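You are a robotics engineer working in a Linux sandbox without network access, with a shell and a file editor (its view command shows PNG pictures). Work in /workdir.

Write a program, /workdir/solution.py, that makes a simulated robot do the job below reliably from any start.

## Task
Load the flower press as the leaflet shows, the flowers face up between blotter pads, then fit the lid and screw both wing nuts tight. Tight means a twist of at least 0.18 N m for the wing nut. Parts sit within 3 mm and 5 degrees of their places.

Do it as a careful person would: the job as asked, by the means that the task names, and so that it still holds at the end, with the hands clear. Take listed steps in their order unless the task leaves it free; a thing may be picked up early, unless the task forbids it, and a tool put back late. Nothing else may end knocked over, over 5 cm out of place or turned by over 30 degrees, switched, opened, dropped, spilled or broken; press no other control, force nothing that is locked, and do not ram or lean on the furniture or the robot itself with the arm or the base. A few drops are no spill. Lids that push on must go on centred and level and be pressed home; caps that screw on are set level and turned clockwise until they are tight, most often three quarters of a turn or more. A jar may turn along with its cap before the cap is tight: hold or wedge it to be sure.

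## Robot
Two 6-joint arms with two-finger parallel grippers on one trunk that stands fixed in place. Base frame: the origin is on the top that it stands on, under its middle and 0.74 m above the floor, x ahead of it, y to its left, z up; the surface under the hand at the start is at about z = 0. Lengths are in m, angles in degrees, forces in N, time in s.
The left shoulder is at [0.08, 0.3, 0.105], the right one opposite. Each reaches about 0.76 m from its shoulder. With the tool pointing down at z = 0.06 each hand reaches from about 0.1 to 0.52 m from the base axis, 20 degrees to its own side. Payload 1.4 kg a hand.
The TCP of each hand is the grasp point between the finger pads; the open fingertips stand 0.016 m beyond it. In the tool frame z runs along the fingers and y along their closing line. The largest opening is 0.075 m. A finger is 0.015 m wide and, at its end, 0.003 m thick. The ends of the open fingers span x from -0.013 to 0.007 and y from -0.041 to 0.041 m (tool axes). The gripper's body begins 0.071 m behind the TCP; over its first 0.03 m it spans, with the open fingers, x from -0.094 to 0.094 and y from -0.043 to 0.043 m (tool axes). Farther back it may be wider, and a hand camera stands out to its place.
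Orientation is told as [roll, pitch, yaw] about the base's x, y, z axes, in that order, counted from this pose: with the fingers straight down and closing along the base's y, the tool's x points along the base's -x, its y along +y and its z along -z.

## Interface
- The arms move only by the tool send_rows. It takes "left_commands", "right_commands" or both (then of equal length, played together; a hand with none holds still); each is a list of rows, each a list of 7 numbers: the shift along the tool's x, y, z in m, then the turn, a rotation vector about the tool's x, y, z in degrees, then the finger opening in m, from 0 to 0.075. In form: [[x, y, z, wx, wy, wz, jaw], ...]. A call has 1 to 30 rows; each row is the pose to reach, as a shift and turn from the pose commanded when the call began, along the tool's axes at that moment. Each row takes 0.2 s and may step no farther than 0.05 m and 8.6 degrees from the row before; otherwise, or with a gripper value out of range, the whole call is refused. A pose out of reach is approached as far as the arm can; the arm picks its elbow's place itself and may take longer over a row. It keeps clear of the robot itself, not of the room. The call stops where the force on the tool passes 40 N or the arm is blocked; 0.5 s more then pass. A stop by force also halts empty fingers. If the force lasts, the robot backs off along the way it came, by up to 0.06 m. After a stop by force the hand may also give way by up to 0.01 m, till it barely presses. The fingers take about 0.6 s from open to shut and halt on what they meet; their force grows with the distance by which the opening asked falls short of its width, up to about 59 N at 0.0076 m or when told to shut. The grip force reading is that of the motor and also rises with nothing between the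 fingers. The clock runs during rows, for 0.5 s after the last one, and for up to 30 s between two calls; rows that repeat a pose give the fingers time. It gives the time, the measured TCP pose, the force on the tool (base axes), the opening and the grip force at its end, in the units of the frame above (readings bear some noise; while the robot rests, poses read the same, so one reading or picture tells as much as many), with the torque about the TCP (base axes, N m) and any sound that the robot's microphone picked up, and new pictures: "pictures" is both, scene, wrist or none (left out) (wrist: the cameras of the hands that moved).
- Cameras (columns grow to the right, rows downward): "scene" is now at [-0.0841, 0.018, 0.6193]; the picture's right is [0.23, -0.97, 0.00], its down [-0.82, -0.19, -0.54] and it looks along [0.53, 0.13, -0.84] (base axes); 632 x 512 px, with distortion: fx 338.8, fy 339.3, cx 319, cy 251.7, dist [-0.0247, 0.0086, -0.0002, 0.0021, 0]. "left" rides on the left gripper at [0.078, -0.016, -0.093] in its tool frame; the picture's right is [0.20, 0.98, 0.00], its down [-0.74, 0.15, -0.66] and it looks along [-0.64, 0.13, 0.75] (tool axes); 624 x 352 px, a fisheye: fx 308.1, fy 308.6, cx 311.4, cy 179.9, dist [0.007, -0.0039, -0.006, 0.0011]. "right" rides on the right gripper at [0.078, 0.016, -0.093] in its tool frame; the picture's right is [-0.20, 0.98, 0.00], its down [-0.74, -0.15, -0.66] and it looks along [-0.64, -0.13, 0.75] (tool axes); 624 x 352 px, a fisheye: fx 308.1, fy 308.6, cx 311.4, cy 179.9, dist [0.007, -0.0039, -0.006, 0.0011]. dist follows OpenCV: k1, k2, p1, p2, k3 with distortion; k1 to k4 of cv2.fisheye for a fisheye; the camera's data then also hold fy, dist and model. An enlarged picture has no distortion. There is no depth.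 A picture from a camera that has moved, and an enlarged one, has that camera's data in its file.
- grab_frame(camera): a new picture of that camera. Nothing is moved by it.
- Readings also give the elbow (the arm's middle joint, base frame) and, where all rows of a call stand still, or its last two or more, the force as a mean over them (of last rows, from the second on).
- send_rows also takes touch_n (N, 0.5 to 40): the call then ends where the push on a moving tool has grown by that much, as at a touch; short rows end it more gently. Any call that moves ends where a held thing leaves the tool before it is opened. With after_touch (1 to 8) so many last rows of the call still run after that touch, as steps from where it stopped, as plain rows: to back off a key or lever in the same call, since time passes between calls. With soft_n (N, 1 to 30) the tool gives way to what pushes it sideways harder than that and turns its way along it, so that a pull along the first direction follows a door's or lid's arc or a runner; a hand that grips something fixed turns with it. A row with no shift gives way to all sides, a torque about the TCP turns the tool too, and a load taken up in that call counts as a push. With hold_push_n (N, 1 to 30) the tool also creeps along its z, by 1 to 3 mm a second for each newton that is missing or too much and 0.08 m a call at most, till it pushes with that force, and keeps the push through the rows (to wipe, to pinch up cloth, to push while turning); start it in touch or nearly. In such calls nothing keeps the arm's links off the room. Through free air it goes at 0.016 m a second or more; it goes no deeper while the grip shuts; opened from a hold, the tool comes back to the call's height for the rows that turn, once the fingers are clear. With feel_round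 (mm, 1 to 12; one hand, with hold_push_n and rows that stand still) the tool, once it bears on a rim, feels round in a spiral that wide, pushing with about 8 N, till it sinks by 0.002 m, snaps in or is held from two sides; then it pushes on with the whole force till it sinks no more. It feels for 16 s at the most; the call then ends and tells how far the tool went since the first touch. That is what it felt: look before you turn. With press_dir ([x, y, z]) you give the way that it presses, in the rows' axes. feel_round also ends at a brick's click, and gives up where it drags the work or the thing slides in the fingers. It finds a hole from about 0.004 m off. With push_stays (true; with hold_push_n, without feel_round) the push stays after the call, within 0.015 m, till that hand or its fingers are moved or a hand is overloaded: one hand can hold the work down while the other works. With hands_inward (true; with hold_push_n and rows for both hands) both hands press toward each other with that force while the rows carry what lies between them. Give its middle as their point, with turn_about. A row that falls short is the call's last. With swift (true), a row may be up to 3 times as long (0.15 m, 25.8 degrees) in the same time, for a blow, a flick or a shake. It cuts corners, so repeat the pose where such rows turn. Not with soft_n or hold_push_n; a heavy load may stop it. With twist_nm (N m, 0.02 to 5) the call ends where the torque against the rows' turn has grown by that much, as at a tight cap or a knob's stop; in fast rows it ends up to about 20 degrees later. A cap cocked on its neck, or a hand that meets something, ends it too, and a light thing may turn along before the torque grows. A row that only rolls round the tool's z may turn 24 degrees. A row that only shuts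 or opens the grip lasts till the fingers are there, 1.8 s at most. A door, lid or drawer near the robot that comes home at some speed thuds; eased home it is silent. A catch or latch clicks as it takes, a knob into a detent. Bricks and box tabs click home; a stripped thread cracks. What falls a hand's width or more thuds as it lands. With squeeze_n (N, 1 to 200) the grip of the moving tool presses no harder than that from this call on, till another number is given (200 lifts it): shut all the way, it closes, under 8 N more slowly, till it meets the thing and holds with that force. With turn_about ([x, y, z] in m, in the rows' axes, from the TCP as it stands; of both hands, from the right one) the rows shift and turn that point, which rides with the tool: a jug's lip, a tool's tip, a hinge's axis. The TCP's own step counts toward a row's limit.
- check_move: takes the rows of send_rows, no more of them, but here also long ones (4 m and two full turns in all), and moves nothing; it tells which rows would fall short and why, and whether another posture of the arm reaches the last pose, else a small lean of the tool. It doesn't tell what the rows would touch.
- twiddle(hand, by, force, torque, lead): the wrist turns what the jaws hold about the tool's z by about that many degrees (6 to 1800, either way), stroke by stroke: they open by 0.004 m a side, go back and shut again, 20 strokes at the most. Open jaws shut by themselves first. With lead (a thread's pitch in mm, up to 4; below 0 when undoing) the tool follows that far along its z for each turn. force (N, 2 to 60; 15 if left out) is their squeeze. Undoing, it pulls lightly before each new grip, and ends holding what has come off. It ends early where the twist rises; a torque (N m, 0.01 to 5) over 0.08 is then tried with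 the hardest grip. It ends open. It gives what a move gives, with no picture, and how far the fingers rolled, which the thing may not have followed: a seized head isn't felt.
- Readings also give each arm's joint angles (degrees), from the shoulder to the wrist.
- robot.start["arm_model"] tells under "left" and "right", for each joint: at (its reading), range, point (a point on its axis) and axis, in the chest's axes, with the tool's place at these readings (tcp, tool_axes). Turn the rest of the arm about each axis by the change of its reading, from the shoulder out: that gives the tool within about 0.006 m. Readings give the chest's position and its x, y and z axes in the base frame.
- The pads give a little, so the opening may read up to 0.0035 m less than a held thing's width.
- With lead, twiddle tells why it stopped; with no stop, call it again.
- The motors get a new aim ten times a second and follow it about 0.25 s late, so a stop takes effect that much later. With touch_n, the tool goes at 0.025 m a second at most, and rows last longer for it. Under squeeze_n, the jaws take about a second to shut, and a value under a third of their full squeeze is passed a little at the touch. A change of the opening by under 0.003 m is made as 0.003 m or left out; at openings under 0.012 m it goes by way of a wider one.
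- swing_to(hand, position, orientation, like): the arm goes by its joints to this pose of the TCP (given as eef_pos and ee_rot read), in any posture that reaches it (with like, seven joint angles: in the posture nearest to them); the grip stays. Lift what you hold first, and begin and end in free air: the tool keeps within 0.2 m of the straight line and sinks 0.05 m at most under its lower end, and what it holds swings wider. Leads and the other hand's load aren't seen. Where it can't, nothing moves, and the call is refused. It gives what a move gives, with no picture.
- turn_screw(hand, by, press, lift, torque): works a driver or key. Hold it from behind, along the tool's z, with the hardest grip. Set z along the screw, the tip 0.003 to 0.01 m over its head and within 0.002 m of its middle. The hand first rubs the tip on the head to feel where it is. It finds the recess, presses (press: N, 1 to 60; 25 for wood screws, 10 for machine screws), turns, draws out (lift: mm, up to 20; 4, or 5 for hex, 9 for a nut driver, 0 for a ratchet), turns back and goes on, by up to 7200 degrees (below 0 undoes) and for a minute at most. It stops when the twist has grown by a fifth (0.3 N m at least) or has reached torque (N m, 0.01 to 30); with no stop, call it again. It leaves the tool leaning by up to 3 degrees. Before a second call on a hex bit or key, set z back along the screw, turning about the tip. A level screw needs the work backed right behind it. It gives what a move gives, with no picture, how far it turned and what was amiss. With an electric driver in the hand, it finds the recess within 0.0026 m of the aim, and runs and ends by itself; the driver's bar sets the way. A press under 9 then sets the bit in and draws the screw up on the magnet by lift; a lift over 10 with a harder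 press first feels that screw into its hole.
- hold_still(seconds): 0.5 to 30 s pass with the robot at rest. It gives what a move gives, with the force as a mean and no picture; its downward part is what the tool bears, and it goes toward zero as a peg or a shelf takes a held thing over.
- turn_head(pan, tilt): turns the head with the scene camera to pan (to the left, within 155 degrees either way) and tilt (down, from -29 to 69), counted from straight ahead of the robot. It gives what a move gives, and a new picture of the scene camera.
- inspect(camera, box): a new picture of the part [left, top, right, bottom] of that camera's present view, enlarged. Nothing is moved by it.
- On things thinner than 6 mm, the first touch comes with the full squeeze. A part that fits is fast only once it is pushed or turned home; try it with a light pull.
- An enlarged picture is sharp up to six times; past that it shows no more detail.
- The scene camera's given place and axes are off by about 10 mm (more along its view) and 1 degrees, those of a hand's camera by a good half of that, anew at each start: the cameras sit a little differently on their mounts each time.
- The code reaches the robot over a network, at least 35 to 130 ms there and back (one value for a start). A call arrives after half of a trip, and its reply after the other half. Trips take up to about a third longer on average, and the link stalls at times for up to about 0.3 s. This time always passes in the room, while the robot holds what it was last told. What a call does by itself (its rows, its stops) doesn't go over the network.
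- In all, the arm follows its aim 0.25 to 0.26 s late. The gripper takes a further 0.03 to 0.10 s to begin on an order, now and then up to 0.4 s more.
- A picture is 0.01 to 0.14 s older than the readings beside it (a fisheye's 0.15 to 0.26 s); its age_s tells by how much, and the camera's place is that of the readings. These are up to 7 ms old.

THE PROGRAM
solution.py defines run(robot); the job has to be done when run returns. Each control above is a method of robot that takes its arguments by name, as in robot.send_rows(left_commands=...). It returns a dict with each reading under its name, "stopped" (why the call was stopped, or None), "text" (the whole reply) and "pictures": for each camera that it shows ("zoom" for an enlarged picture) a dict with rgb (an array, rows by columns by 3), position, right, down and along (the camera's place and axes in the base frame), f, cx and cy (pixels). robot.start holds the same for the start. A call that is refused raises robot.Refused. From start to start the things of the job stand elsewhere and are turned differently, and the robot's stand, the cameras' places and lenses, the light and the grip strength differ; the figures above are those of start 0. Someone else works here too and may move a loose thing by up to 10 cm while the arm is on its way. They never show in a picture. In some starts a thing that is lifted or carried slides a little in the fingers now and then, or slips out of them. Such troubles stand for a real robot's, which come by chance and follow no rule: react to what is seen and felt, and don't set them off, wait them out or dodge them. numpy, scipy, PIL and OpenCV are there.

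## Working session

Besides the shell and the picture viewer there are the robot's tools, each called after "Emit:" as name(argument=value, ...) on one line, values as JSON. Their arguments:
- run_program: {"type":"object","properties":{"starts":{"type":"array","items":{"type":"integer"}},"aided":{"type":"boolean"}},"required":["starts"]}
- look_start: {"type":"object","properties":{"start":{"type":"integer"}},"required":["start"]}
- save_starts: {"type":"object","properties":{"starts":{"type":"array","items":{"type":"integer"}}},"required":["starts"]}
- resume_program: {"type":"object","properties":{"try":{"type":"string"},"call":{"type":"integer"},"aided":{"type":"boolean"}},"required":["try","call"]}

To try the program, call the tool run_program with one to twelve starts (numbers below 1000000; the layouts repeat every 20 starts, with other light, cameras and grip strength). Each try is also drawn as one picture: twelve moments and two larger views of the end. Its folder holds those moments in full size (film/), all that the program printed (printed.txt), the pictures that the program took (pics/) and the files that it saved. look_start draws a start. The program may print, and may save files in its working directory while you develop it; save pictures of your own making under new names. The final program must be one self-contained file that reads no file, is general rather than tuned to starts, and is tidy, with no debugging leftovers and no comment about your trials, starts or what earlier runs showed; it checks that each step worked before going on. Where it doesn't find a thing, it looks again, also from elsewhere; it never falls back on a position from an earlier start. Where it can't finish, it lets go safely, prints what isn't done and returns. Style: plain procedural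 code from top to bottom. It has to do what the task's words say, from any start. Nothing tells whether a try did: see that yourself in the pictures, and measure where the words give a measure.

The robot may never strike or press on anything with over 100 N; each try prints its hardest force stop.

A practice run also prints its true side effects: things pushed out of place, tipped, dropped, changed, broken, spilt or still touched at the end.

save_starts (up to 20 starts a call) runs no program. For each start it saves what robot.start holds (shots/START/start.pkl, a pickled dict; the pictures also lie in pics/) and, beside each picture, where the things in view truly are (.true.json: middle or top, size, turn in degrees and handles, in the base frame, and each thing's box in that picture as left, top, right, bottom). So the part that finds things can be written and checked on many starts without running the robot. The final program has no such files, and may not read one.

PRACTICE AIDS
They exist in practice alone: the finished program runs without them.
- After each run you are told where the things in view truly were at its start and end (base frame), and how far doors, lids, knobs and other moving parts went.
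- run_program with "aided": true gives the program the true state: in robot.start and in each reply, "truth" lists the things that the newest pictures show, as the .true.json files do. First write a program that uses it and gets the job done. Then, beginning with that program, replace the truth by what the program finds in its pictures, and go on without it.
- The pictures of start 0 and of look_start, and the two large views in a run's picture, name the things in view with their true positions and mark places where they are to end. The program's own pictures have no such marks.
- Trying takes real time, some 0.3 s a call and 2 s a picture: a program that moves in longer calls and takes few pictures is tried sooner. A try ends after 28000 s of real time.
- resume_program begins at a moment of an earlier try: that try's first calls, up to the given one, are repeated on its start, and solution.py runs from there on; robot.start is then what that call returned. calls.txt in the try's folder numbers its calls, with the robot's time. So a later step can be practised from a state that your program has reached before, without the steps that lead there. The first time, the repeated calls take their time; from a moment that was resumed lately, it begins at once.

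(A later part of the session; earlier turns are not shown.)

```bash
cd /workdir && cat src/50_calib.py src/55_bench.py
```

```text
# ---------------------------------------------------------------- first survey and calibration

LOOSE = (0.012, 0.012, 0.012, 5 * DEG, 5 * DEG, 5 * DEG)
BENCH, BENCH_HALF = np.array([0.35, 0.15, 0.0]), (0.27, 0.50)


def board_tint(view, points):
    """The commonest hue among the brighter of these points, which is the board's."""
    pixels = project(view, points.reshape(-1, 1, 3))
    smooth = [cv2.GaussianBlur(channel, (0, 0), 1.5) for channel in (view.red, view.yellow, view.light)]
    red, yellow, light, clear = (sample(channel, pixels)[:, 0] for channel in smooth + [view.clear])
    keep = (clear > 0.99) & (light >= np.median(light[clear > 0.99]))
    hues = np.c_[red, yellow][keep][::max(1, keep.sum() // 1500)]
    near = np.abs(hues[:, None] - hues[None]).max(-1) < 0.04
    return np.median(hues[near[near.sum(1).argmax()]], 0)


def find_slabs(look, kind, count, avoid=(), top=None, least=0.6):
    """Looks for slabs of a kind that lie on the bench, or at about the height top."""
    wide = look(box_corners(BENCH_HALF[0] + 0.05, BENCH_HALF[1] + 0.05, 0, 0.02) + BENCH)
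    found = []

    def new(T):
        return not any(np.all(np.abs(apply(inverse(other), T[:3, 3])[:2]) < (0.08, 0.02))
                       for other in [*avoid, *(fit.T for fit in found)])

    for guess in slab_candidates(wide, kind, BENCH, *BENCH_HALF, top or RESTING_TOP[kind], count + 5):
        if len(found) < count and new(guess) and guess[0, 3] < job.back[0]:
            view = look(apply(guess, box_corners(0.125, 0.06, -0.02, 0.08)))
            fit = fit_slab(view, kind, guess, LOOSE, WIDE_SEARCH)
            if fit.share > least and fit.count > 60 and new(fit.T):
                found.append(fit)
    return found


def first_survey():
    """Finds base, lid and pads; what the scene camera saw of them goes into the calibration."""
    job.scene_tint = None
    middle = ground_grid((0.33, 0.03), 0.15, 0.2, BOARD_TOP, 0.006)
    job.scene_tint = board_tint(scene_view(middle.reshape(-1, 3)), middle)
    job.marks, job.sightings, job.back = [], [], (0.55, 0.0)
    for kind, count in (("lid", 1), ("base", 1), ("pad", 4)):
        fits = find_slabs(scene_view, kind, count, [mark.T for mark in job.marks])
        if not fits:
            raise Trouble("the %s was not found" % kind)
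        for fit in fits:
            job.marks.append(Bag(kind=kind, T=level(*fit.T[:2, 3], RESTING_TOP[kind], heading(fit.T))))
            add_sighting(None, job.scene_given, len(job.marks) - 1, fit)
    adjust()


def add_sighting(arm, camera, index, fit):
    noise = np.diag(np.array([3e-4] * 3 + [0.08 * DEG] * 3) ** 2)
    covariance = np.linalg.inv(fit.information + np.eye(6)) + noise
    job.sightings.append(Bag(arm=arm, index=index, seen=inverse(camera) @ fit.T,
                             joints=arm and (arm.motor.copy(), arm.slack.copy()),
                             whiten=np.linalg.cholesky(np.linalg.inv(covariance)).T))


def eye(arm, motor, slack, errors):
    """Where a hand's camera would be with these errors."""
    T = chain(arm.model, links(arm, motor, slack, errors))[0]
    return stand(arm, errors) @ T @ nudged(arm.mount, errors[10:16])


def sight_fingertips(arm, views):
    """Finds the ends of the open fingers, which stay dark in all of the hand's pictures."""
    view = Bag(lens=arm.lens, T=arm.eye)
    light = np.max([v.light for v in views], 0)
    arm.tips = []
    for side in (-1, 1):
        end = np.array([FINGER_END[0], side * (OPEN / 2 + FINGER_END[1]), TIP])
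        expected, ahead = project(view, [end, end + (0.001, 0, 0.001)])
        grid = expected + np.stack(np.meshgrid(np.arange(-35, 35, 0.25), np.arange(-35, 50, 0.25)), -1)
        patch = sample(light, grid)
        dark = patch < 0.65 * np.percentile(patch[-80:], 10) + 0.35 * np.percentile(patch[:140], 50)
        labels = cv2.connectedComponents(dark.astype(np.uint8))[1]
        if dark[-1].any():
            finger = grid[labels == np.bincount(labels[-1][dark[-1]]).argmax()]
            outward = unit(ahead - expected)
            far = finger @ outward
            middle = finger[far > far.max() - 1.0].mean(0)
            arm.tips.append((end, middle + outward * (far.max() - middle @ outward)))


def adjust():
    """Finds the errors of arms and cameras, and the slabs' places, that best explain all sightings."""
    size, scene_spread = len(ERROR_MEAN), np.array([0.01] * 3 + [1 * DEG] * 3)

    def unpack(x):
        marks = [level(px, py, mark.T[2, 3], yaw) for mark, (px, py, yaw) in zip(job.marks, x[2 * size + 6:].reshape(-1, 3))]
        return {"left": x[:size], "right": x[size:2 * size]}, x[2 * size:2 * size + 6], marks

    def misses(x):
        errors, scene, marks = unpack(x)
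        terms = [(e - ERROR_MEAN) / ERROR_SPREAD for e in errors.values()] + [scene / scene_spread]
        for arm in job.arms:
            camera = nudged(arm.mount, errors[arm.name][10:16])
            terms += [(project(Bag(lens=arm.lens, T=camera), end) - pixel) / 0.5 for end, pixel in arm.tips]
        cameras = {}
        for s in job.sightings:
            key = s.arm and s.joints[0].tobytes()
            if key not in cameras:
                cameras[key] = eye(s.arm, *s.joints, errors[s.arm.name]) if s.arm else nudged(job.scene_given, scene)
            miss = s.whiten @ gap(cameras[key] @ s.seen, marks[s.index])
            terms.append(miss / (1 + miss @ miss / 16) ** 0.25)
        return np.concatenate(terms)

    start = np.r_[job.left.errors, job.right.errors, job.scene_errors,
                  np.ravel([(*mark.T[:2, 3], heading(mark.T)) for mark in job.marks])]
    result = least_squares(misses, start, method="lm", x_scale=0.01, ftol=1e-4)
    errors, job.scene_errors, marks = unpack(result.x)
    for arm in job.arms:
        set_errors(arm, errors[arm.name])
    for mark, T in zip(job.marks, marks):
        mark.T = T
    job.misfit = np.linalg.norm(result.fun[-6 * len(job.sightings):].reshape(-1, 6), axis=1)


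def swing_view(view):
    """Turns a hand camera's assumed pose till the slabs' colours lie where the slabs are."""
    maps = {kind: cv2.GaussianBlur((2 * likeness(view, kind) - 1) * view.clear, (0, 0), 3) for kind in ("pad", "lid")}
    groups = []
    for mark in job.marks:
        length, width, _ = SLAB[mark.kind]
        for grow, sign in ((-0.007, 1), (0.009, -1)):
            rim = ([(x * length, y * (width + grow), 0) for x in np.linspace(-0.9, 0.9, 7) for y in (-1, 1)]
                   + [(x * (length + grow), y * width, 0) for x in (-1, 1) for y in (-0.6, 0, 0.6)])
            groups.append((maps["pad" if mark.kind == "pad" else "lid"], apply(mark.T, rim) - view.T[:3, 3], sign))
    best = np.zeros(3)
    for step, count in ((1.5 * DEG, 6), (0.5 * DEG, 2)):
        ticks = np.arange(-count, count + 1) * step
        turns = best + np.stack(np.meshgrid(ticks, ticks, ticks), -1).reshape(-1, 3)
        spins = np.array([spin(turn) for turn in turns])
        score = sum(sign * sample(image, project(view, rays @ spins + view.T[:3, 3])).sum(1)
                    for image, rays, sign in groups)
        best = turns[(score - 100 * (turns ** 2).sum(1)).argmax()]
    view.T = nudged(view.T, np.r_[0, 0, 0, best])


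def sight_marks(arm, views):
    """Adds what a hand's camera sees of the slabs to the sightings."""
    view = hand_view(arm)
    if arm.tint is None:
        base = next(mark.T for mark in job.marks if mark.kind == "base")
        arm.tint = board_tint(view, ground_grid(base[:2, 3] - (0.03, 0.12), 0.12, 0.16, BOARD_TOP, 0.005))
        view = hand_view(arm)
    views.append(view)
    swing_view(view)
    count = 0
    for index, mark in enumerate(job.marks):
        if np.linalg.norm(mark.T[:3, 3] - view.T[:3, 3]) < 0.45:
            fit = fit_slab(view, mark.kind, mark.T, LOOSE)
            if fit.share > 0.75 and fit.count > 55:
                add_sighting(arm, view.T, index, fit)
                count += 1
    return count


def view_pose(arm, target, yaw, lean=0.0, roll=0.0, height=TRAVEL_Z, ahead=24 * DEG):
    """A pose at this height from which the hand's camera sees the target above the fingertips."""
    R = hand_axes(yaw, lean, roll)
    ray, offset = R @ (-np.sin(ahead), 0.1 * -np.sign(arm.mount[1, 3]), np.cos(ahead)), R @ arm.mount[:3, 3]
    return pose(R, target - ray * (target[2] - height - offset[2]) / ray[2] - offset)


def calibrate():
    """Shows each hand's camera the slabs from several postures."""
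    base, lid = (next(mark.T[:3, 3] for mark in job.marks if mark.kind == kind) for kind in ("base", "lid"))
    pads = sorted((mark.T[:3, 3] for mark in job.marks if mark.kind == "pad"), key=lambda p: p[0])
    rack, kit = np.mean(pads, 0), (2 * base + lid) / 3
    plans = {"left": [(kit + (0, 0.05, 0), -60, 22, 0, 0.16), (rack, -85, 0, 0, 0.12), (rack, 0, 0, 0, 0.12),
                      (rack, 80, 0, 0, 0.10), (pads[0], -60, 0, 0, 0.07), (pads[-1], -90, 0, 0, 0.07),
                      (rack, -90, 15, 0, 0.08), (rack, 70, 15, 10, 0.12), (pads[-1], -10, 20, 0, 0.10),
                      (base + (0, 0.05, 0), -90, 0, 0, 0.13), (base - (0, 0.04, 0), -90, 0, 0, 0.13),
                      (kit, -10, 0, 0, 0.13), (kit, 45, 0, 0, 0.13)],
             "right": [(kit, 55, 32, 0, 0.16), (kit, 90, 25, 0, 0.14), (kit, 30, 25, 0, 0.14),
                       (base, 70, 42, 0, 0.17), (base - (0, 0.05, 0), 100, 10, 0, 0.13),
                       (base - (0, 0.05, 0), 60, 12, -15, 0.13), (kit, 75, 38, 15, 0.13),
                       (base - (0, 0.03, 0), 120, 25, 0, 0.14), (base - (0, 0.03, 0), 0, 15, 25, 0.14)]}
    for arm in job.arms:
        good, views = 0, []
        for target, yaw, lean, roll, height in plans[arm.name]:
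            goal = leaned(arm, view_pose(arm, target, yaw * DEG, lean * DEG, roll * DEG, height), 25 * DEG,
                          margin=5 * DEG)
            if goal is None:
                continue
            try:
                travel(arm, goal, 0.135 if good < 2 or arm is job.right else height, exact=True, pictures="wrist")
            except Mishap:
                back_off(arm)
                continue
            if sight_marks(arm, views):
                good += 1
                if good in (1, 2, 4, 7):
                    adjust()
        if good < 4:
            raise Trouble("the %s arm could not be calibrated" % arm.name)
        sight_fingertips(arm, views)
        adjust()
        park(arm)


def set_up(robot):
    job.robot = robot
    job.arms = job.left, job.right = [make_arm(name, robot.start) for name in ("left", "right")]
    job.scene_given = camera_pose(robot.start["pictures"]["scene"])
    job.scene_lens = lens_of(robot.start["pictures"]["scene"])
    job.scene_errors, job.travel_z = np.zeros(6), TRAVEL_Z


# ---------------------------------------------------------------- what lies on the bench

def lookouts():
    """Ways to look at the bench, each more thorough than the last; they take points and give a view."""
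    yield scene_view
    for arm in job.arms:
        park(arm)
    yield scene_view
    for arm, places in ((job.left, ((0.4, 0.1), (0.18, 0.05), (0.45, 0.35), (0.25, 0.45))),
                        (job.right, ((0.42, -0.1), (0.25, -0.1), (0.35, -0.3)))):
        for place in places:
            goal = leaned(arm, view_pose(arm, np.r_[place, 0], azimuth(arm, place), 10 * DEG, height=0.15), 30 * DEG)
            if goal is not None:
                travel(arm, goal, exact=True, jaw=OPEN)
                yield lambda points: hand_view(arm, points)
        park(arm)


def survey(look):
    """Brings the lists of loose flowers and nuts up to date wherever the bench can be seen."""
    centre, half = np.array([0.33, 0.06, 0.0]), (0.28, 0.42)
    view = look(box_corners(*half, 0, 0.02) + centre)
    hide(view, apply(job.press, box_corners(0.1, 0.028, 0, job.stack + FLOWER_H * bool(job.layer))))
    for side in job.nuts_on:
        hide(view, apply(job.press, box_corners(0.02, 0.02, job.stack, job.stack + 0.03) + (side * BOLT_X, 0, 0)))
    seen = []
    for kind, count in job.wanted.items():
        found = (spots(view, "brass", centre, half, 0.015, 0.009, 0.25) if kind == "nut"
                 else spots(view, kind, centre, half, 0.013, 0.017, 0.35))
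        found = [spot for spot in found if spot.p[0] < job.back[0] + 0.04 and failures_at(spot.p) < 6
                 and all(apart(spot.p, thing.p) > 0.026 for thing in seen if kind == "nut")]
        seen += [Bag(kind=kind, **vars(spot)) for spot in found[:count]]
    hidden = [thing for thing in job.things if all(apart(thing.p, other.p) > 0.03 for other in seen)
              and sample(view.clear, project(view, ring(0.025, 0, 8) + thing.p)[:, None]).min() < 0.5]
    job.things = seen + hidden
    keep("survey", view, things=job.things)


def failures_at(place, arm=None):
    return sum(apart(place, other) < 0.02 and arm in (None, name) for other, name in job.failures)


def find_thing(kind):
    """The loose flower of this colour, or the nut, that is easiest to take."""
    def doubt(thing):
        return failures_at(thing.p) + 10 * max(0, (0.35 if kind == "nut" else 0.62) - thing.score)

    best = None
    for patience, look in enumerate(lookouts()):
        survey(look)
        best = min((thing for thing in job.things if thing.kind == kind), default=None,
                   key=lambda thing: apart(thing.p, job.left.points[0]) + 0.2 * doubt(thing))
        if best is not None and doubt(best) <= 3 * patience:
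            return best
    if best is None:
        raise Trouble("no %s was found" % (kind if kind == "nut" else kind + " flower"))
    return best


def map_board():
    """Notes the places that lie well within the spread of the kit, and so on its board."""
    places = [thing.p[:2] for thing in job.things if thing.score > 0.6] + [mark.T[:2, 3] for mark in job.marks]
    places += [T[:2, 3] for T in job.slabs["pad"]]
    hull = cv2.convexHull(np.array(places, np.float32))
    grid = ground_grid(np.mean(places, 0), 0.3, 0.3, BOARD_TOP, 0.005).reshape(-1, 3)
    job.board = grid[[cv2.pointPolygonTest(hull, (float(x), float(y)), True) > 0.022 for x, y, _ in grid]]


def slab_points(kind, z):
    length, width, _ = SLAB[kind]
    return np.array([(x, y, z) for x in np.linspace(-length, length, 19) for y in np.linspace(-width, width, 7)])


def bolt_points():
    return apply(job.press, [(x, 0, z) for x in (-BOLT_X, BOLT_X) for z in np.linspace(0, BOLT_TOP - RESTING_TOP["base"], 13)])


def obstacles(ignore=None):
    """Points all over what stands on the bench."""
    points = [bolt_points(), apply(job.press, np.vstack([slab_points("base", 0), slab_points("pad", job.stack)]))]
    points += [apply(T, slab_points(kind, 0)) for kind, poses in job.slabs.items() for T in poses]
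    points += [apply(job.press, ring(0.017, BOLT_TOP - 0.005, 16) + (side * BOLT_X, 0, 0)) for side in job.nuts_on]
    for thing in job.things + job.layer:
        if thing is not ignore:
            radius, z = (0.016, 0.008) if thing.kind == "nut" else (FLOWER_R, 0.004)
            points += [ring(radius, z, 16) + thing.p, ring(radius / 2, z, 6) + thing.p]
    return np.vstack(points)


def hand_gap(T, jaw, points):
    """How near a hand comes to these points; what lies between the open fingers counts as clear."""
    x, y, z = apply(inverse(T), points[points[:, 2] > apply(T, (0, 0, TIP))[2] - 0.002]).T
    up, aside = TIP - z, np.abs(y)
    body = np.max([np.abs(x) - 0.1, aside - 0.045, z + 0.071], 0)
    roots = np.max([np.abs(x + 0.05) - 0.045, aside - jaw / 2 - 0.03, z + 0.055], 0)
    fingers = np.max([-up, x - 0.007, -0.8 * (x + 0.005 + 0.7 * up), 0.012 - aside, aside - jaw / 2 - 0.003 - 0.27 * up], 0)
    return np.min([body, roots, fingers], initial=1.0)


def leaflet_gap(arm, T, jaw):
    """How near a hand and its wrist come to the leaflet, which leans away behind the kit."""
    wrist = apply(T, WRIST)
    motor = wrist - 0.016 * UP + 0.11 * unit((wrist - arm.points[0]) * [1, 1, 0])
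    corners = [(x, side * (jaw / 2 + 0.03), -0.055) for x in (-0.094, 0.0) for side in (-1, 1)] + [(0.1, 0, -0.075)]
    x, y, z = np.vstack([apply(T, corners), motor]).T
    return np.maximum(0.82 * (job.back[0] + 0.7 * z - x), job.back[1] - y).min()


def crowding(arm, T, jaw, points):
    """A cost that grows as a hand in this pose gets close to other things."""
    near, leaflet = hand_gap(T, jaw, points), leaflet_gap(arm, T, jaw)
    return sum(slope * max(0, room - gap_) for gap_, room, slope in
               ((near, 0.008, 100), (near, 0.002, 500), (leaflet, 0.018, 150), (leaflet, 0.006, 500)))


def free_place():
    """A clear place on the board that both hands reach well."""
    room = cKDTree(obstacles()[:, :2]).query(job.board[:, :2])[0]
    far = np.max([np.linalg.norm(job.board[:, :2] - arm.points[0][:2], axis=1) for arm in job.arms], 0)
    press = np.linalg.norm(np.maximum(np.abs(apply(inverse(job.press), job.board))[:, :2] - SLAB["base"][:2], 0), axis=1)
    cost = (0.1 * far + np.maximum(0, far - 0.42) + 8 * np.maximum(0, 0.04 - room) + 2 * np.maximum(0, 0.07 - press)
            + 0.02 * np.array([failures_at(place) for place in job.board]))
    return job.board[cost.argmin()]


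def hand_over(place, tip_z, yaw, lean=0.0):
    """The tool's pose with the lowest corners of its fingertips at a height, round a place."""
    R = hand_axes(yaw, lean)
    grip = np.r_[place[:2], tip_z + 0.003 + 0.005 * np.sin(abs(lean))]
    return pose(R, grip - R @ (0, 0, TIP - 0.003))


def first_in_reach(arm, options, margin=6 * DEG):
    """The cheapest of these grips that the arm can take and lift from; or None."""
    return next((grip for grip in sorted(options, key=lambda grip: grip.cost)
                 if all(reach(arm, raised(grip.T, dz), margin) is not None for dz in (0.035, 0))), None)


def easiest_grip(arm, place, tip_z, jaw, leans, ignore=None, dislike=lambda yaw: 0.0):
    """The best pose for a hand round a place, with its cost; or None."""
    points, way, options = obstacles(ignore), azimuth(arm, place), []
    for turn in np.arange(-120, 121, 5) * DEG:
        for lean in leans:
            T = hand_over(place, tip_z, way + turn, lean)
            cost = 0.1 * abs(turn) + 2 * lean + 0.8 * (lean > 0 or arm is job.right) + dislike(way + turn)
            options.append(Bag(T=T, arm=arm, cost=cost + crowding(arm, T, jaw, points)))
    return first_in_reach(arm, options)


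def carry(arm, goal):
    """Takes a small thing to a pose by the lowest way that leads clear of the press and its bolts."""
    here, points, bolts = tool(arm), obstacles(), bolt_points()
    z = max(here[2, 3] + 0.02, goal[2, 3], 0.062)
    side = np.sign(apply(inverse(job.press), arm.points[0])[1])
    corner, gate, middle = apply(job.press, [(0.17, 0.09 * side, 0), (-0.005, 0.075 * side, 0), (-0.005, 0, 0)])
    for via in ([], [middle], [gate, middle], [corner, gate, middle], [middle, gate]):
        way = [raised(here, z - here[2, 3])] + [pose(goal[:3, :3], np.r_[p[:2], z]) for p in [*via, goal[:3, 3]]]
        poses = [nudged(a, gap(b, a) * share) for a, b in zip(way, way[1:]) for share in np.linspace(0, 1, 25)]
        if (all(hand_gap(T, arm.width, points) > 0.006 and leaflet_gap(arm, T, arm.width) > 0.006
                and min(apart(apply(T, (0, 0, TIP)), bolt) for bolt in bolts[::13]) > 0.027 for T in poses)
                and all(reach(arm, T) is not None for T in way)):
            dbg("low way", len(via))
            return move(arm, way + [goal], step=0.025, exact=True)
    travel(arm, goal, step=0.025, exact=True)


def back_off(arm):
    """Opens the fingers a little and lifts the hand clear."""
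    if arm.jaw < arm.width - 0.001 or arm.jaw == 0:
        set_jaw(arm, min(OPEN, arm.width + 0.016))
    way = way_up(arm, tool(arm), job.travel_z)
    try:
        if way:
            move(arm, way, step=0.015)
    except Mishap:
        pass
    get_in_step(arm)


def attempts(count, what):
    """Counts the attempts at a step, and gives the step up after the last."""
    yield from range(count)
    raise Trouble(what)
```

```bash
cd /workdir && cat src/60_slabs.py src/70_flowers.py
```

```text
# ---------------------------------------------------------------- the press, its pads and its lid

NEAR = (0.004, 0.004, 0.001, 0.3 * DEG, 0.3 * DEG, 2 * DEG)
ON_TOP = (0.003, 0.003, 0.003, 2 * DEG, 2 * DEG, 2 * DEG)
HELD = (0.006, 0.006, 0.004, 6 * DEG, 6 * DEG, 4 * DEG)


def set_press(T):
    """Notes the base's pose, with its x the way the left hand faces when it works there."""
    way = azimuth(job.left, T[:2, 3]) - 20 * DEG
    job.press = level(*T[:2, 3], RESTING_TOP["base"], way + wrap(heading(T) - way, np.pi))


def stack_top():
    return RESTING_TOP["base"] + job.stack


def find_press():
    """Looks for a press that has been moved, by the slab on its top."""
    for look in lookouts():
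        loose = [T for poses in job.slabs.values() for T in poses]
        for fit in find_slabs(look, job.top_kind, 2, loose, stack_top(), 0.45):
            if abs(fit.T[2, 3] - stack_top()) < 0.012:
                set_press(fit.T)
                park(job.right)
                return
    raise Trouble("the press was not found")


def look_at_press():
    """Finds the base anew with the left hand's camera, and gives the view."""
    arm = job.left
    park(job.right)
    for _ in attempts(3, "the press could not be made out"):
        goal = hand_over(apply(job.press, (-0.073, -0.02, 0)), job.travel_z - TIP, heading(job.press) + 11 * DEG)
        travel(arm, leaned(arm, goal, 30 * DEG) if reach(arm, goal) is None else goal, exact=True, jaw=OPEN)
        view = hand_view(arm, apply(job.press, box_corners(0.115, 0.05, -0.015, 0.075)))
        keep("press", view, T=job.press, stack=job.stack)
        rim = Bag(**vars(view))
        if job.stack:
            hide(rim, apply(job.press, box_corners(0.1, 0.028, 0, job.stack + FLOWER_H)), 4)
        for side in job.nuts_on:
            hide(rim, apply(job.press, box_corners(0.017, 0.017, job.stack, job.stack + 0.028) + (side * BOLT_X, 0, 0)))
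        for spread, searches in ((NEAR, SEARCH), (3 * np.array(NEAR), WIDE_SEARCH)):
            fit = fit_slab(rim, "base", job.press, spread, searches, bolts_from=job.stack)
            dbg("press %.2f" % fit.share, fit.count, mm(gap(fit.T, job.press)))
            if fit.share > 0.7 and fit.count > 30:
                set_press(fit.T)
                return view
        find_press()


def next_slab(kind):
    """The pose of the loose pad or lid that is to go on next."""
    if not job.slabs[kind]:
        for look in lookouts():
            job.slabs[kind] = [fit.T for fit in find_slabs(look, kind, 1, [job.press])]
            if job.slabs[kind]:
                break
        else:
            raise Trouble("the %s was not found" % kind)
        park(job.right)
    job.slabs[kind].sort(key=lambda T: -T[0, 3])
    return job.slabs[kind].pop(0)


def over_press(kind, hold, underside):
    """The tool's pose that holds the slab level and true to the bolts, with its underside at a height."""
    T = level(*job.press[:2, 3], underside + SLAB[kind][2], heading(job.press))
    return T @ level(0, 0, 0, 0 if hold[0, 0] < 0 else np.pi) @ inverse(hold)


def slab_grip(kind, T):
    """The pose in which the left hand best takes a resting slab across its width."""
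    arm, points, options = job.left, obstacles(), []
    floor = BOARD_TOP if T[2, 3] - SLAB[kind][2] > 0.004 else 0.0
    slope = np.arcsin(T[2, 0]) * (tilt(T) > 2 * DEG)
    for yaw, sense in ((heading(T), 1), (heading(T) + np.pi, -1)):
        for shift in np.arange(-0.04, 0.041, 0.01):
            for lean in np.array([0, 7, 14, 21]) * DEG:
                place = apply(T, (shift, 0, 0))
                tip_z = max(place[2] - (0.0075 if kind == "pad" else 0.0095), floor + 0.0015)
                grip = hand_over(place, tip_z, yaw, lean + sense * slope)
                hover, down = (over_press(kind, inverse(grip) @ T, z) for z in (BOLT_TOP + 0.018, stack_top()))
                cost = (20 * abs(shift) + 3 * lean + 0.1 * abs(wrap(yaw - heading(job.press)))
                        + crowding(arm, grip, OPEN, points) + crowding(arm, down, OPEN, bolt_points())
                        + 10 * (reach(arm, hover) is None))
                options.append(Bag(T=grip, cost=cost))
    grip = first_in_reach(arm, options, 4 * DEG)
    if grip is None:
        raise Mishap("the %s lies out of reach" % kind)
    dbg("grip cost %.1f" % grip.cost, mm(apply(inverse(T), grip.T[:3, 3])), "tilt %.0f yaw %.0f" % (tilt(grip.T) / DEG, facing(grip.T) / DEG))
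    return grip.T


def holds_slab(kind):
    return job.left.jaw == 0 and abs(job.left.width - 2 * SLAB[kind][1] + 0.001) < 0.004


def take_slab(kind, T):
    """Picks up a pad or the lid; gives its pose in the hand and the pose in which it was taken."""
    arm, grip = job.left, slab_grip(kind, T)
    for looks in range(3):
        travel(arm, above(arm, grip, 0.035), exact=True, jaw=OPEN)
        view = hand_view(arm, apply(T, box_corners(0.11, 0.04, -0.005, 0.005)))
        fit = fit_slab(view, kind, T, LOOSE, WIDE_SEARCH)
        keep("take_" + kind, view, T0=T, T=fit.T)
        dbg("take", kind, "%.2f" % fit.share, fit.count, mm(gap(fit.T, T)))
        if fit.share < 0.65:
            raise Mishap("the %s is no longer where it was" % kind)
        T, grip = fit.T, slab_grip(kind, fit.T)
        if np.linalg.norm(gap(grip, tool(arm))[3:]) < 20 * DEG:
            break
    approach(arm, grip, 0.0012, 0.016, span=0.04)
    set_jaw(arm, 0.0, squeeze_n=25)
    dbg("width", arm.width, arm.reply["left_grasp_force"])
    if not holds_slab(kind):
        raise Mishap("the %s was not gripped" % kind)
    return inverse(tool(arm)) @ T, tool(arm)


def slab_in_hand(kind, hold):
    """Looks how the held slab sits in the hand now."""
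    arm, tip = job.left, pose(p=(0, 0, TIP - 0.004))
    if not holds_slab(kind):
        raise Mishap("the %s slipped out" % kind)
    view, fits = hand_view(arm, apply(tool(arm) @ hold, box_corners(0.115, 0.035, -0.015, 0.015))), []
    for shift, pitch in ((0, 0), (0, 9), (0, -9), (0.012, 0), (-0.012, 0), (0, 18), (0, -18)):
        slid = nudged(tip, np.array([shift, 0, 0, 0, pitch * DEG, 0])) @ inverse(tip)
        fits.append(fit_slab(view, kind, tool(arm) @ slid @ hold, HELD, WIDE_SEARCH))
        if fits[-1].share > 0.8:
            break
    fit = max(fits, key=lambda fit: fit.share)
    keep("held_" + kind, view, T0=tool(arm) @ hold, T=fit.T)
    dbg("held", kind, "%.2f" % fit.share, fit.count, len(fits), mm(gap(fit.T, tool(arm) @ hold)))
    if fit.share < 0.6:
        raise Mishap("the %s has slid in the hand" % kind)
    return inverse(tool(arm)) @ fit.T


def swing_over(goal, **options):
    """Carries a held slab to a pose above the bolts; a wide turn is made well clear of the leaflet."""
    arm = job.left
    here, via = tool(arm), np.r_[arm.points[0][:2] + (0.25, 0.02), TRAVEL_Z + 0.004]
    way = way_up(arm, here, via[2])
    if abs(wrap(facing(here) - facing(goal))) > 45 * DEG:
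        way += [T for T in (pose(here[:3, :3], via), pose(goal[:3, :3], via)) if reach(arm, T) is not None]
    move(arm, way + way_up(arm, goal, TRAVEL_Z)[::-1] + [goal], 0.025, **options)


def fit_over_bolts(kind, hold):
    """Carries the held slab to the press, threads it on both bolts and sets it down."""
    arm = job.left
    swing_over(above(arm, over_press(kind, hold, BOLT_TOP + 0.003), 0.011), exact=True)
    for attempt in range(6):
        hold = slab_in_hand(kind, hold)
        aside = 0.0012 * (attempt > 1) * np.array([np.cos(attempt * np.pi / 2), np.sin(attempt * np.pi / 2), 0, 0, 0, 0])
        approach(arm, nudged(over_press(kind, hold, BOLT_TOP + 0.003), aside), 0.0005, 0.009, hold[:3, 3], BOLT_X)
        move(arm, [raised(tool(arm), -0.012)], 0.003)
        dbg("first", mm(gap(over_press(kind, hold, BOLT_TOP - 0.009) @ hold, tool(arm) @ hold)))
        hold = slab_in_hand(kind, hold)
        if apply(tool(arm) @ hold, [(x, 0, -SLAB[kind][2]) for x in (-BOLT_X, BOLT_X)])[:, 2].max() < BOLT_TOP - 0.004:
            break
        dbg("MISSED")
        keep("scene_miss", scene_view(apply(job.press, box_corners(0.125, 0.06, -0.02, 0.08))), T=tool(arm) @ hold, press=job.press)
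        move(arm, [raised(tool(arm), 0.015), above(arm, over_press(kind, hold, BOLT_TOP + 0.003), 0.011)], 0.005, exact=True)
    else:
        raise Mishap("the %s would not go over the bolts" % kind)
    bed = job.top + (0.002 if job.stack == 0 else 0.0008 + FLOWER_H * bool(job.layer))
    move(arm, [raised(tool(arm), over_press(kind, hold, bed)[2, 3] - tool(arm)[2, 3])], 0.005)
    dbg("down", mm(gap(over_press(kind, hold, bed) @ hold, tool(arm) @ hold)))
    set_jaw(arm, 0.07)
    move(arm, [raised(tool(arm), 0.015)], 0.005)


def put_back(kind, grip):
    """Takes a slab that is still in the hand back to where it was picked up."""
    try:
        if holds_slab(kind):
            swing_over(raised(grip, 0.02))
            move(job.left, [raised(grip, 0.003)], 0.005)
    except Mishap:
        pass


def slab_is_on(kind):
    """Looks whether a new slab lies true on the stack, and notes it if so."""
    below = job.stack
    job.stack += SLAB[kind][2] + FLOWER_H * bool(job.layer)
    view = look_at_press()
    fit = fit_slab(view, kind, raised(job.press, job.stack), ON_TOP, holes=False)
    off = gap(fit.T, raised(job.press, job.stack))
    dbg("on top", kind, "%.2f" % fit.share, fit.count, mm(off))
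    if fit.share < 0.7 or np.abs(off[:2]).max() > 0.003 or abs(off[2]) > 0.004 or tilt(fit.T) > 3 * DEG:
        job.stack = below
        return False
    job.top, job.top_kind, job.layer = fit.T[2, 3], kind, []
    return True


def add_slab(kind):
    """Puts a pad or the lid on the stack."""
    colour = job.layer and job.layer[0].kind
    for attempt in attempts(6, "the %s could not be fitted" % kind):
        grip = None
        try:
            if attempt and colour:
                add_flowers(colour)
            elif attempt or job.stack == 0:
                look_at_press()
            hold, grip = take_slab(kind, next_slab(kind))
            fit_over_bolts(kind, hold)
        except Mishap as mishap:
            dbg("MISHAP", mishap)
            keep("scene_mishap", scene_view(box_corners(0.2, 0.3, 0, 0.02) + (0.33, 0.2, 0)))
            if grip is not None:
                put_back(kind, grip)
            back_off(job.left)
        if grip is not None and slab_is_on(kind):
            return


# ---------------------------------------------------------------- flowers

LYING = (0.006, 0.006, 0.005, 20 * DEG, 20 * DEG, 1e-3)
LEVEL = (0.004, 0.004, 0.0002, 0.5 * DEG, 0.5 * DEG, 1e-3)
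LAID = (0.004, 0.004, 0.0003, 10 * DEG, 10 * DEG, 1e-3)
PINCHED = (0.004, 0.004, 0.001, 8 * DEG, 8 * DEG, 1e-3)
FLOWER_MIDDLE = np.array([0, 0, FLOWER_H / 2])
FLOWER_JAW = 0.054
FLOWER_SQUEEZE = 3
LEANS = np.arange(0, 31, 5) * DEG


def hide_bolts(view, above_z):
    for x in (-BOLT_X, BOLT_X):
        hide(view, apply(job.press, box_corners(0.0035, 0.0035, above_z - RESTING_TOP["base"],
                                                BOLT_TOP - RESTING_TOP["base"]) + (x, 0, 0)))


def flower_view(arm, T):
    view = hand_view(arm, box_corners(0.04, 0.04, -0.008, 0.015) + T[:3, 3])
    hide_bolts(view, T[2, 3] + FLOWER_H)
    return view


def see_flower(arm, colour, T, spread):
    """Fits a loose flower near this pose in a close picture from a hand."""
    view = flower_view(arm, T)
    near = spots(view, colour, T[:3, 3], (0.022, 0.022), T[2, 3] + 0.005, 0.017, 0.3)
    fit = fit_flower(view, colour, pose(T[:3, :3], np.r_[near[0].p[:2], T[2, 3]]), spread) if near else None
    keep("flower", view, T0=T, T=fit and fit.T, colour=colour)
    if fit:
        dbg("see", colour, "%.2f %.2f" % (fit.cover, fit.snug), fit.face_down, fit.anchored, mm(gap(fit.T, T)[:3]), mm(fit.T[:3, 3]), "tilt %.0f" % (tilt(fit.T) / DEG))
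    if fit is None or fit.cover < 0.8 or fit.snug < (0.4 if fit.anchored else 0.6):
        raise Mishap("the flower is no longer where it was")
    z = min((0, BOARD_TOP, RESTING_TOP["lid"], RESTING_TOP["pad"], job.top), key=lambda z: abs(z - fit.T[2, 3]))
    if tilt(fit.T) < 8 * DEG and abs(z - fit.T[2, 3]) < 0.0035:
        fit.T = fit_flower(view, colour, pose(p=np.r_[fit.T[:2, 3], z]), LEVEL).T
    return fit


def flower_in_hand(arm, colour, hold):
    """Looks how the held flower, which the fingers squash a little, sits in the hand now."""
    if arm.width < 0.02:
        raise Mishap("the flower slipped out")
    T, across = tool(arm) @ hold, hold[1, :3]
    view = flower_view(arm, T)
    fit = fit_flower(view, colour, T, PINCHED, np.eye(3) - np.outer(across, across) * (1 - arm.width / FLOWER_R / 2))
    keep("heldflower", view, T0=T, T=fit.T, colour=colour, hold=hold, width=arm.width)
    dbg("in hand %.2f %.2f" % (fit.cover, fit.snug), fit.face_down, fit.anchored, mm(gap(fit.T, T)))
    return inverse(tool(arm)) @ fit.T if fit.cover > 0.75 and fit.snug > (0.3 if fit.anchored else 0.6) else hold


def flower_grip(arm, flower, T):
    """The way in which a hand takes a flower; a tilted one is taken across its slope."""
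    tilted, middle, now = tilt(T) > 8 * DEG, apply(T, FLOWER_MIDDLE), facing(tool(arm))
    tip_z = max(BOARD_TOP + 0.0005, middle[2] - 0.003) if tilted else T[2, 3] + 0.002
    close, failures = apart(tool(arm)[:3, 3], middle) < 0.04, failures_at(middle, arm.name)

    def dislike(yaw):
        slope = abs(T[:3, 2] @ (-np.sin(yaw), np.cos(yaw), 0)) * tilted
        return (12 * slope + 0.5 * close * abs(wrap(yaw - now)) + 0.6 * failures
                + 0.2 * min(failures, 1) * np.cos(2 * yaw + 2 * failures))

    return easiest_grip(arm, middle, tip_z, FLOWER_JAW, LEANS, flower, dislike)


def look_at_flower(arm, flower):
    """Takes the hand over a flower; gives the flower's fit and the pose in which to take it."""
    fit = Bag(T=pose(p=flower.p - FLOWER_MIDDLE))
    for looks in range(4):
        grip = flower_grip(arm, flower, fit.T)
        if grip is None:
            raise Mishap("the flower lies out of reach")
        if looks == 3 or looks and np.linalg.norm(gap(grip.T, tool(arm))[3:]) < 12 * DEG:
            return fit, grip.T
        travel(arm, above(arm, grip.T, 0.03), None if apart(tool(arm)[:3, 3], flower.p) > 0.04 else 0,
               exact=True, jaw=FLOWER_JAW)
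        fit = see_flower(arm, flower.kind, fit.T, LAID if flower.p[2] > job.top else LYING)
        flower.p = apply(fit.T, FLOWER_MIDDLE)


def pinch_flower(arm, T):
    """Shuts the fingers lightly on a flower; gives its pose in the hand."""
    width = set_jaw(arm, 0.0, squeeze_n=FLOWER_SQUEEZE)
    dbg("width", width, arm.reply[arm.name + "_grasp_force"])
    if not 0.026 < width < 0.042:
        raise Mishap("the flower was not gripped")
    hold = inverse(tool(arm)) @ T
    hold[1, 3] -= apply(hold, FLOWER_MIDDLE)[1]
    return hold


def flower_goal(hold, place, R):
    """The tool's pose, with these axes, in which the held flower hangs just over a place."""
    rim = apply(hold, np.vstack([ring(0.017, 0), ring(0.017, FLOWER_H)]))
    lowest = (np.vstack([rim, box_corners(0.005, 0.02, 0, TIP)]) @ R.T)[:, 2].min()
    return pose(R, np.r_[place[:2] - (R @ apply(hold, FLOWER_MIDDLE))[:2], place[2] + 0.0012 - lowest])


def set_flower_down(arm, colour, hold, place, R, tolerance):
    """Carries the held flower to a place, with the hand's axes R, and lets it go there."""
    carry(arm, above(arm, flower_goal(hold, place, R), 0.018))
    hold = flower_in_hand(arm, colour, hold)
    approach(arm, flower_goal(hold, place, R), tolerance)
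    set_jaw(arm, FLOWER_JAW - 0.004)
    move(arm, [raised(tool(arm), 0.02)], 0.008)


def pass_flower(arm, colour, hold):
    """Lays the held flower flat on the board where the left hand can take it straight."""
    place, now = free_place(), facing(tool(arm))
    lean = np.arcsin(tool(arm)[:3, 2] @ (np.cos(now), np.sin(now), 0))
    grip = easiest_grip(arm, place, BOARD_TOP + 0.002, FLOWER_JAW, [lean])
    if grip is None:
        raise Mishap("there is no way to put the flower down")
    dbg("pass to", place, "lean %.0f" % (lean / DEG))
    set_flower_down(arm, colour, hold, place, grip.T[:3, :3], 0.002)
    job.things.append(Bag(kind=colour, p=place + FLOWER_MIDDLE, score=1.0))


def fetch_flower(flower, place):
    """Brings a flower to its place on the pad, or first to where the left hand can take it straight.

    Tells whether the pad is to be looked at again.
    """
    grips = [flower_grip(arm, flower, pose(p=flower.p - FLOWER_MIDDLE)) for arm in job.arms]
    grips = grips[:1] if flower.p[2] > job.top and grips[0] else grips
    arm = min(filter(None, grips), key=lambda grip: grip.cost, default=Bag(arm=job.left)).arm
    dbg("flower", flower.kind, flower.p, "%.2f" % flower.score, arm.name, [g and round(float(g.cost), 1) for g in grips], len(job.things))
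    try:
        park(job.right if arm is job.left else job.left)
        fit, grip = look_at_flower(arm, flower)
        if fit.face_down:
            raise Trouble("dev: face down")
        approach(arm, grip, 0.0014, 0.014)
        hold = pinch_flower(arm, fit.T)
        job.things = [thing for thing in job.things if thing is not flower]
        if arm is job.left and tilt(hold) < 6 * DEG and tilt(grip) < 3 * DEG:
            set_flower_down(arm, flower.kind, hold, place, hand_axes(heading(job.press)), 0.0007)
            return True
        pass_flower(arm, flower.kind, hold)
        return False
    except Mishap as mishap:
        dbg("MISHAP", mishap)
        job.failures.append((flower.p, arm.name))
        job.things = [thing for thing in job.things if thing is not flower]
        back_off(arm)
        return arm is job.left


def look_at_layer(colour):
    """Looks at the top pad; gives the places that are still empty and the flowers that lie amiss."""
    view, top = look_at_press(), raised(job.press, job.stack)
    near = [spot.p for spot in spots(view, colour, top[:3, 3], (0.12, 0.12), top[2, 3] + 0.005, 0.017, 0.45)
            if np.all(np.abs(apply(inverse(top), spot.p)[:2]) < SLAB["pad"][:2])]
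    bare = Bag(**vars(view))
    for p in near:
        hide(bare, flower_parts()[0] * 1.1 + p - FLOWER_MIDDLE)
    pad = fit_slab(bare, "pad", top, ON_TOP, holes=False)
    dbg("pad %.2f" % pad.share, pad.count, mm(gap(pad.T, top)))
    if pad.share > 0.6:
        top = nudged(top, gap(pad.T, top) * (0.5, 0.5, 1, 0, 0, 0.5))
    places = [apply(top, (k * SPOT_PITCH, 0, 0)) for k in (-1, 1, 0)]
    job.top, job.layer, strays = top[2, 3], [], []
    hide_bolts(view, job.top + FLOWER_H)
    for p in near:
        fit = fit_flower(view, colour, pose(p=np.r_[p[:2], job.top]), LAID)
        flower = Bag(kind=colour, p=apply(fit.T, FLOWER_MIDDLE), score=1.0)
        off = min(apart(flower.p, place) for place in places)
        dbg("  laid %.2f %.2f" % (fit.cover, fit.snug), fit.face_down, fit.anchored, mm(apply(inverse(top), flower.p)[:2]), "tilt %.0f" % (tilt(fit.T) / DEG))
        (job.layer if off < 0.0018 and tilt(fit.T) < 10 * DEG and not fit.face_down else strays).append(flower)
    job.wanted[colour] = 3 - len(job.layer)
    return [place for place in places if all(apart(flower.p, place) > 0.01 for flower in job.layer)], strays


def add_flowers(colour):
    """Lays three flowers of a colour on the top pad, and sets right any that lie amiss."""
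    changed = True
    for _ in attempts(24, "the %s flowers could not all be laid" % colour):
        try:
            if changed:
                empty, strays = look_at_layer(colour)
            if not empty:
                return
            if strays:
                job.things += strays
                fetch_flower(strays[0], min(empty, key=lambda place: apart(place, strays[0].p)))
                job.things = [thing for thing in job.things if all(thing is not stray for stray in strays)]
            else:
                changed = fetch_flower(find_thing(colour), empty[0])
        except Mishap as mishap:
            dbg("MISHAP outer", mishap)
            for arm in job.arms:
                back_off(arm)
```

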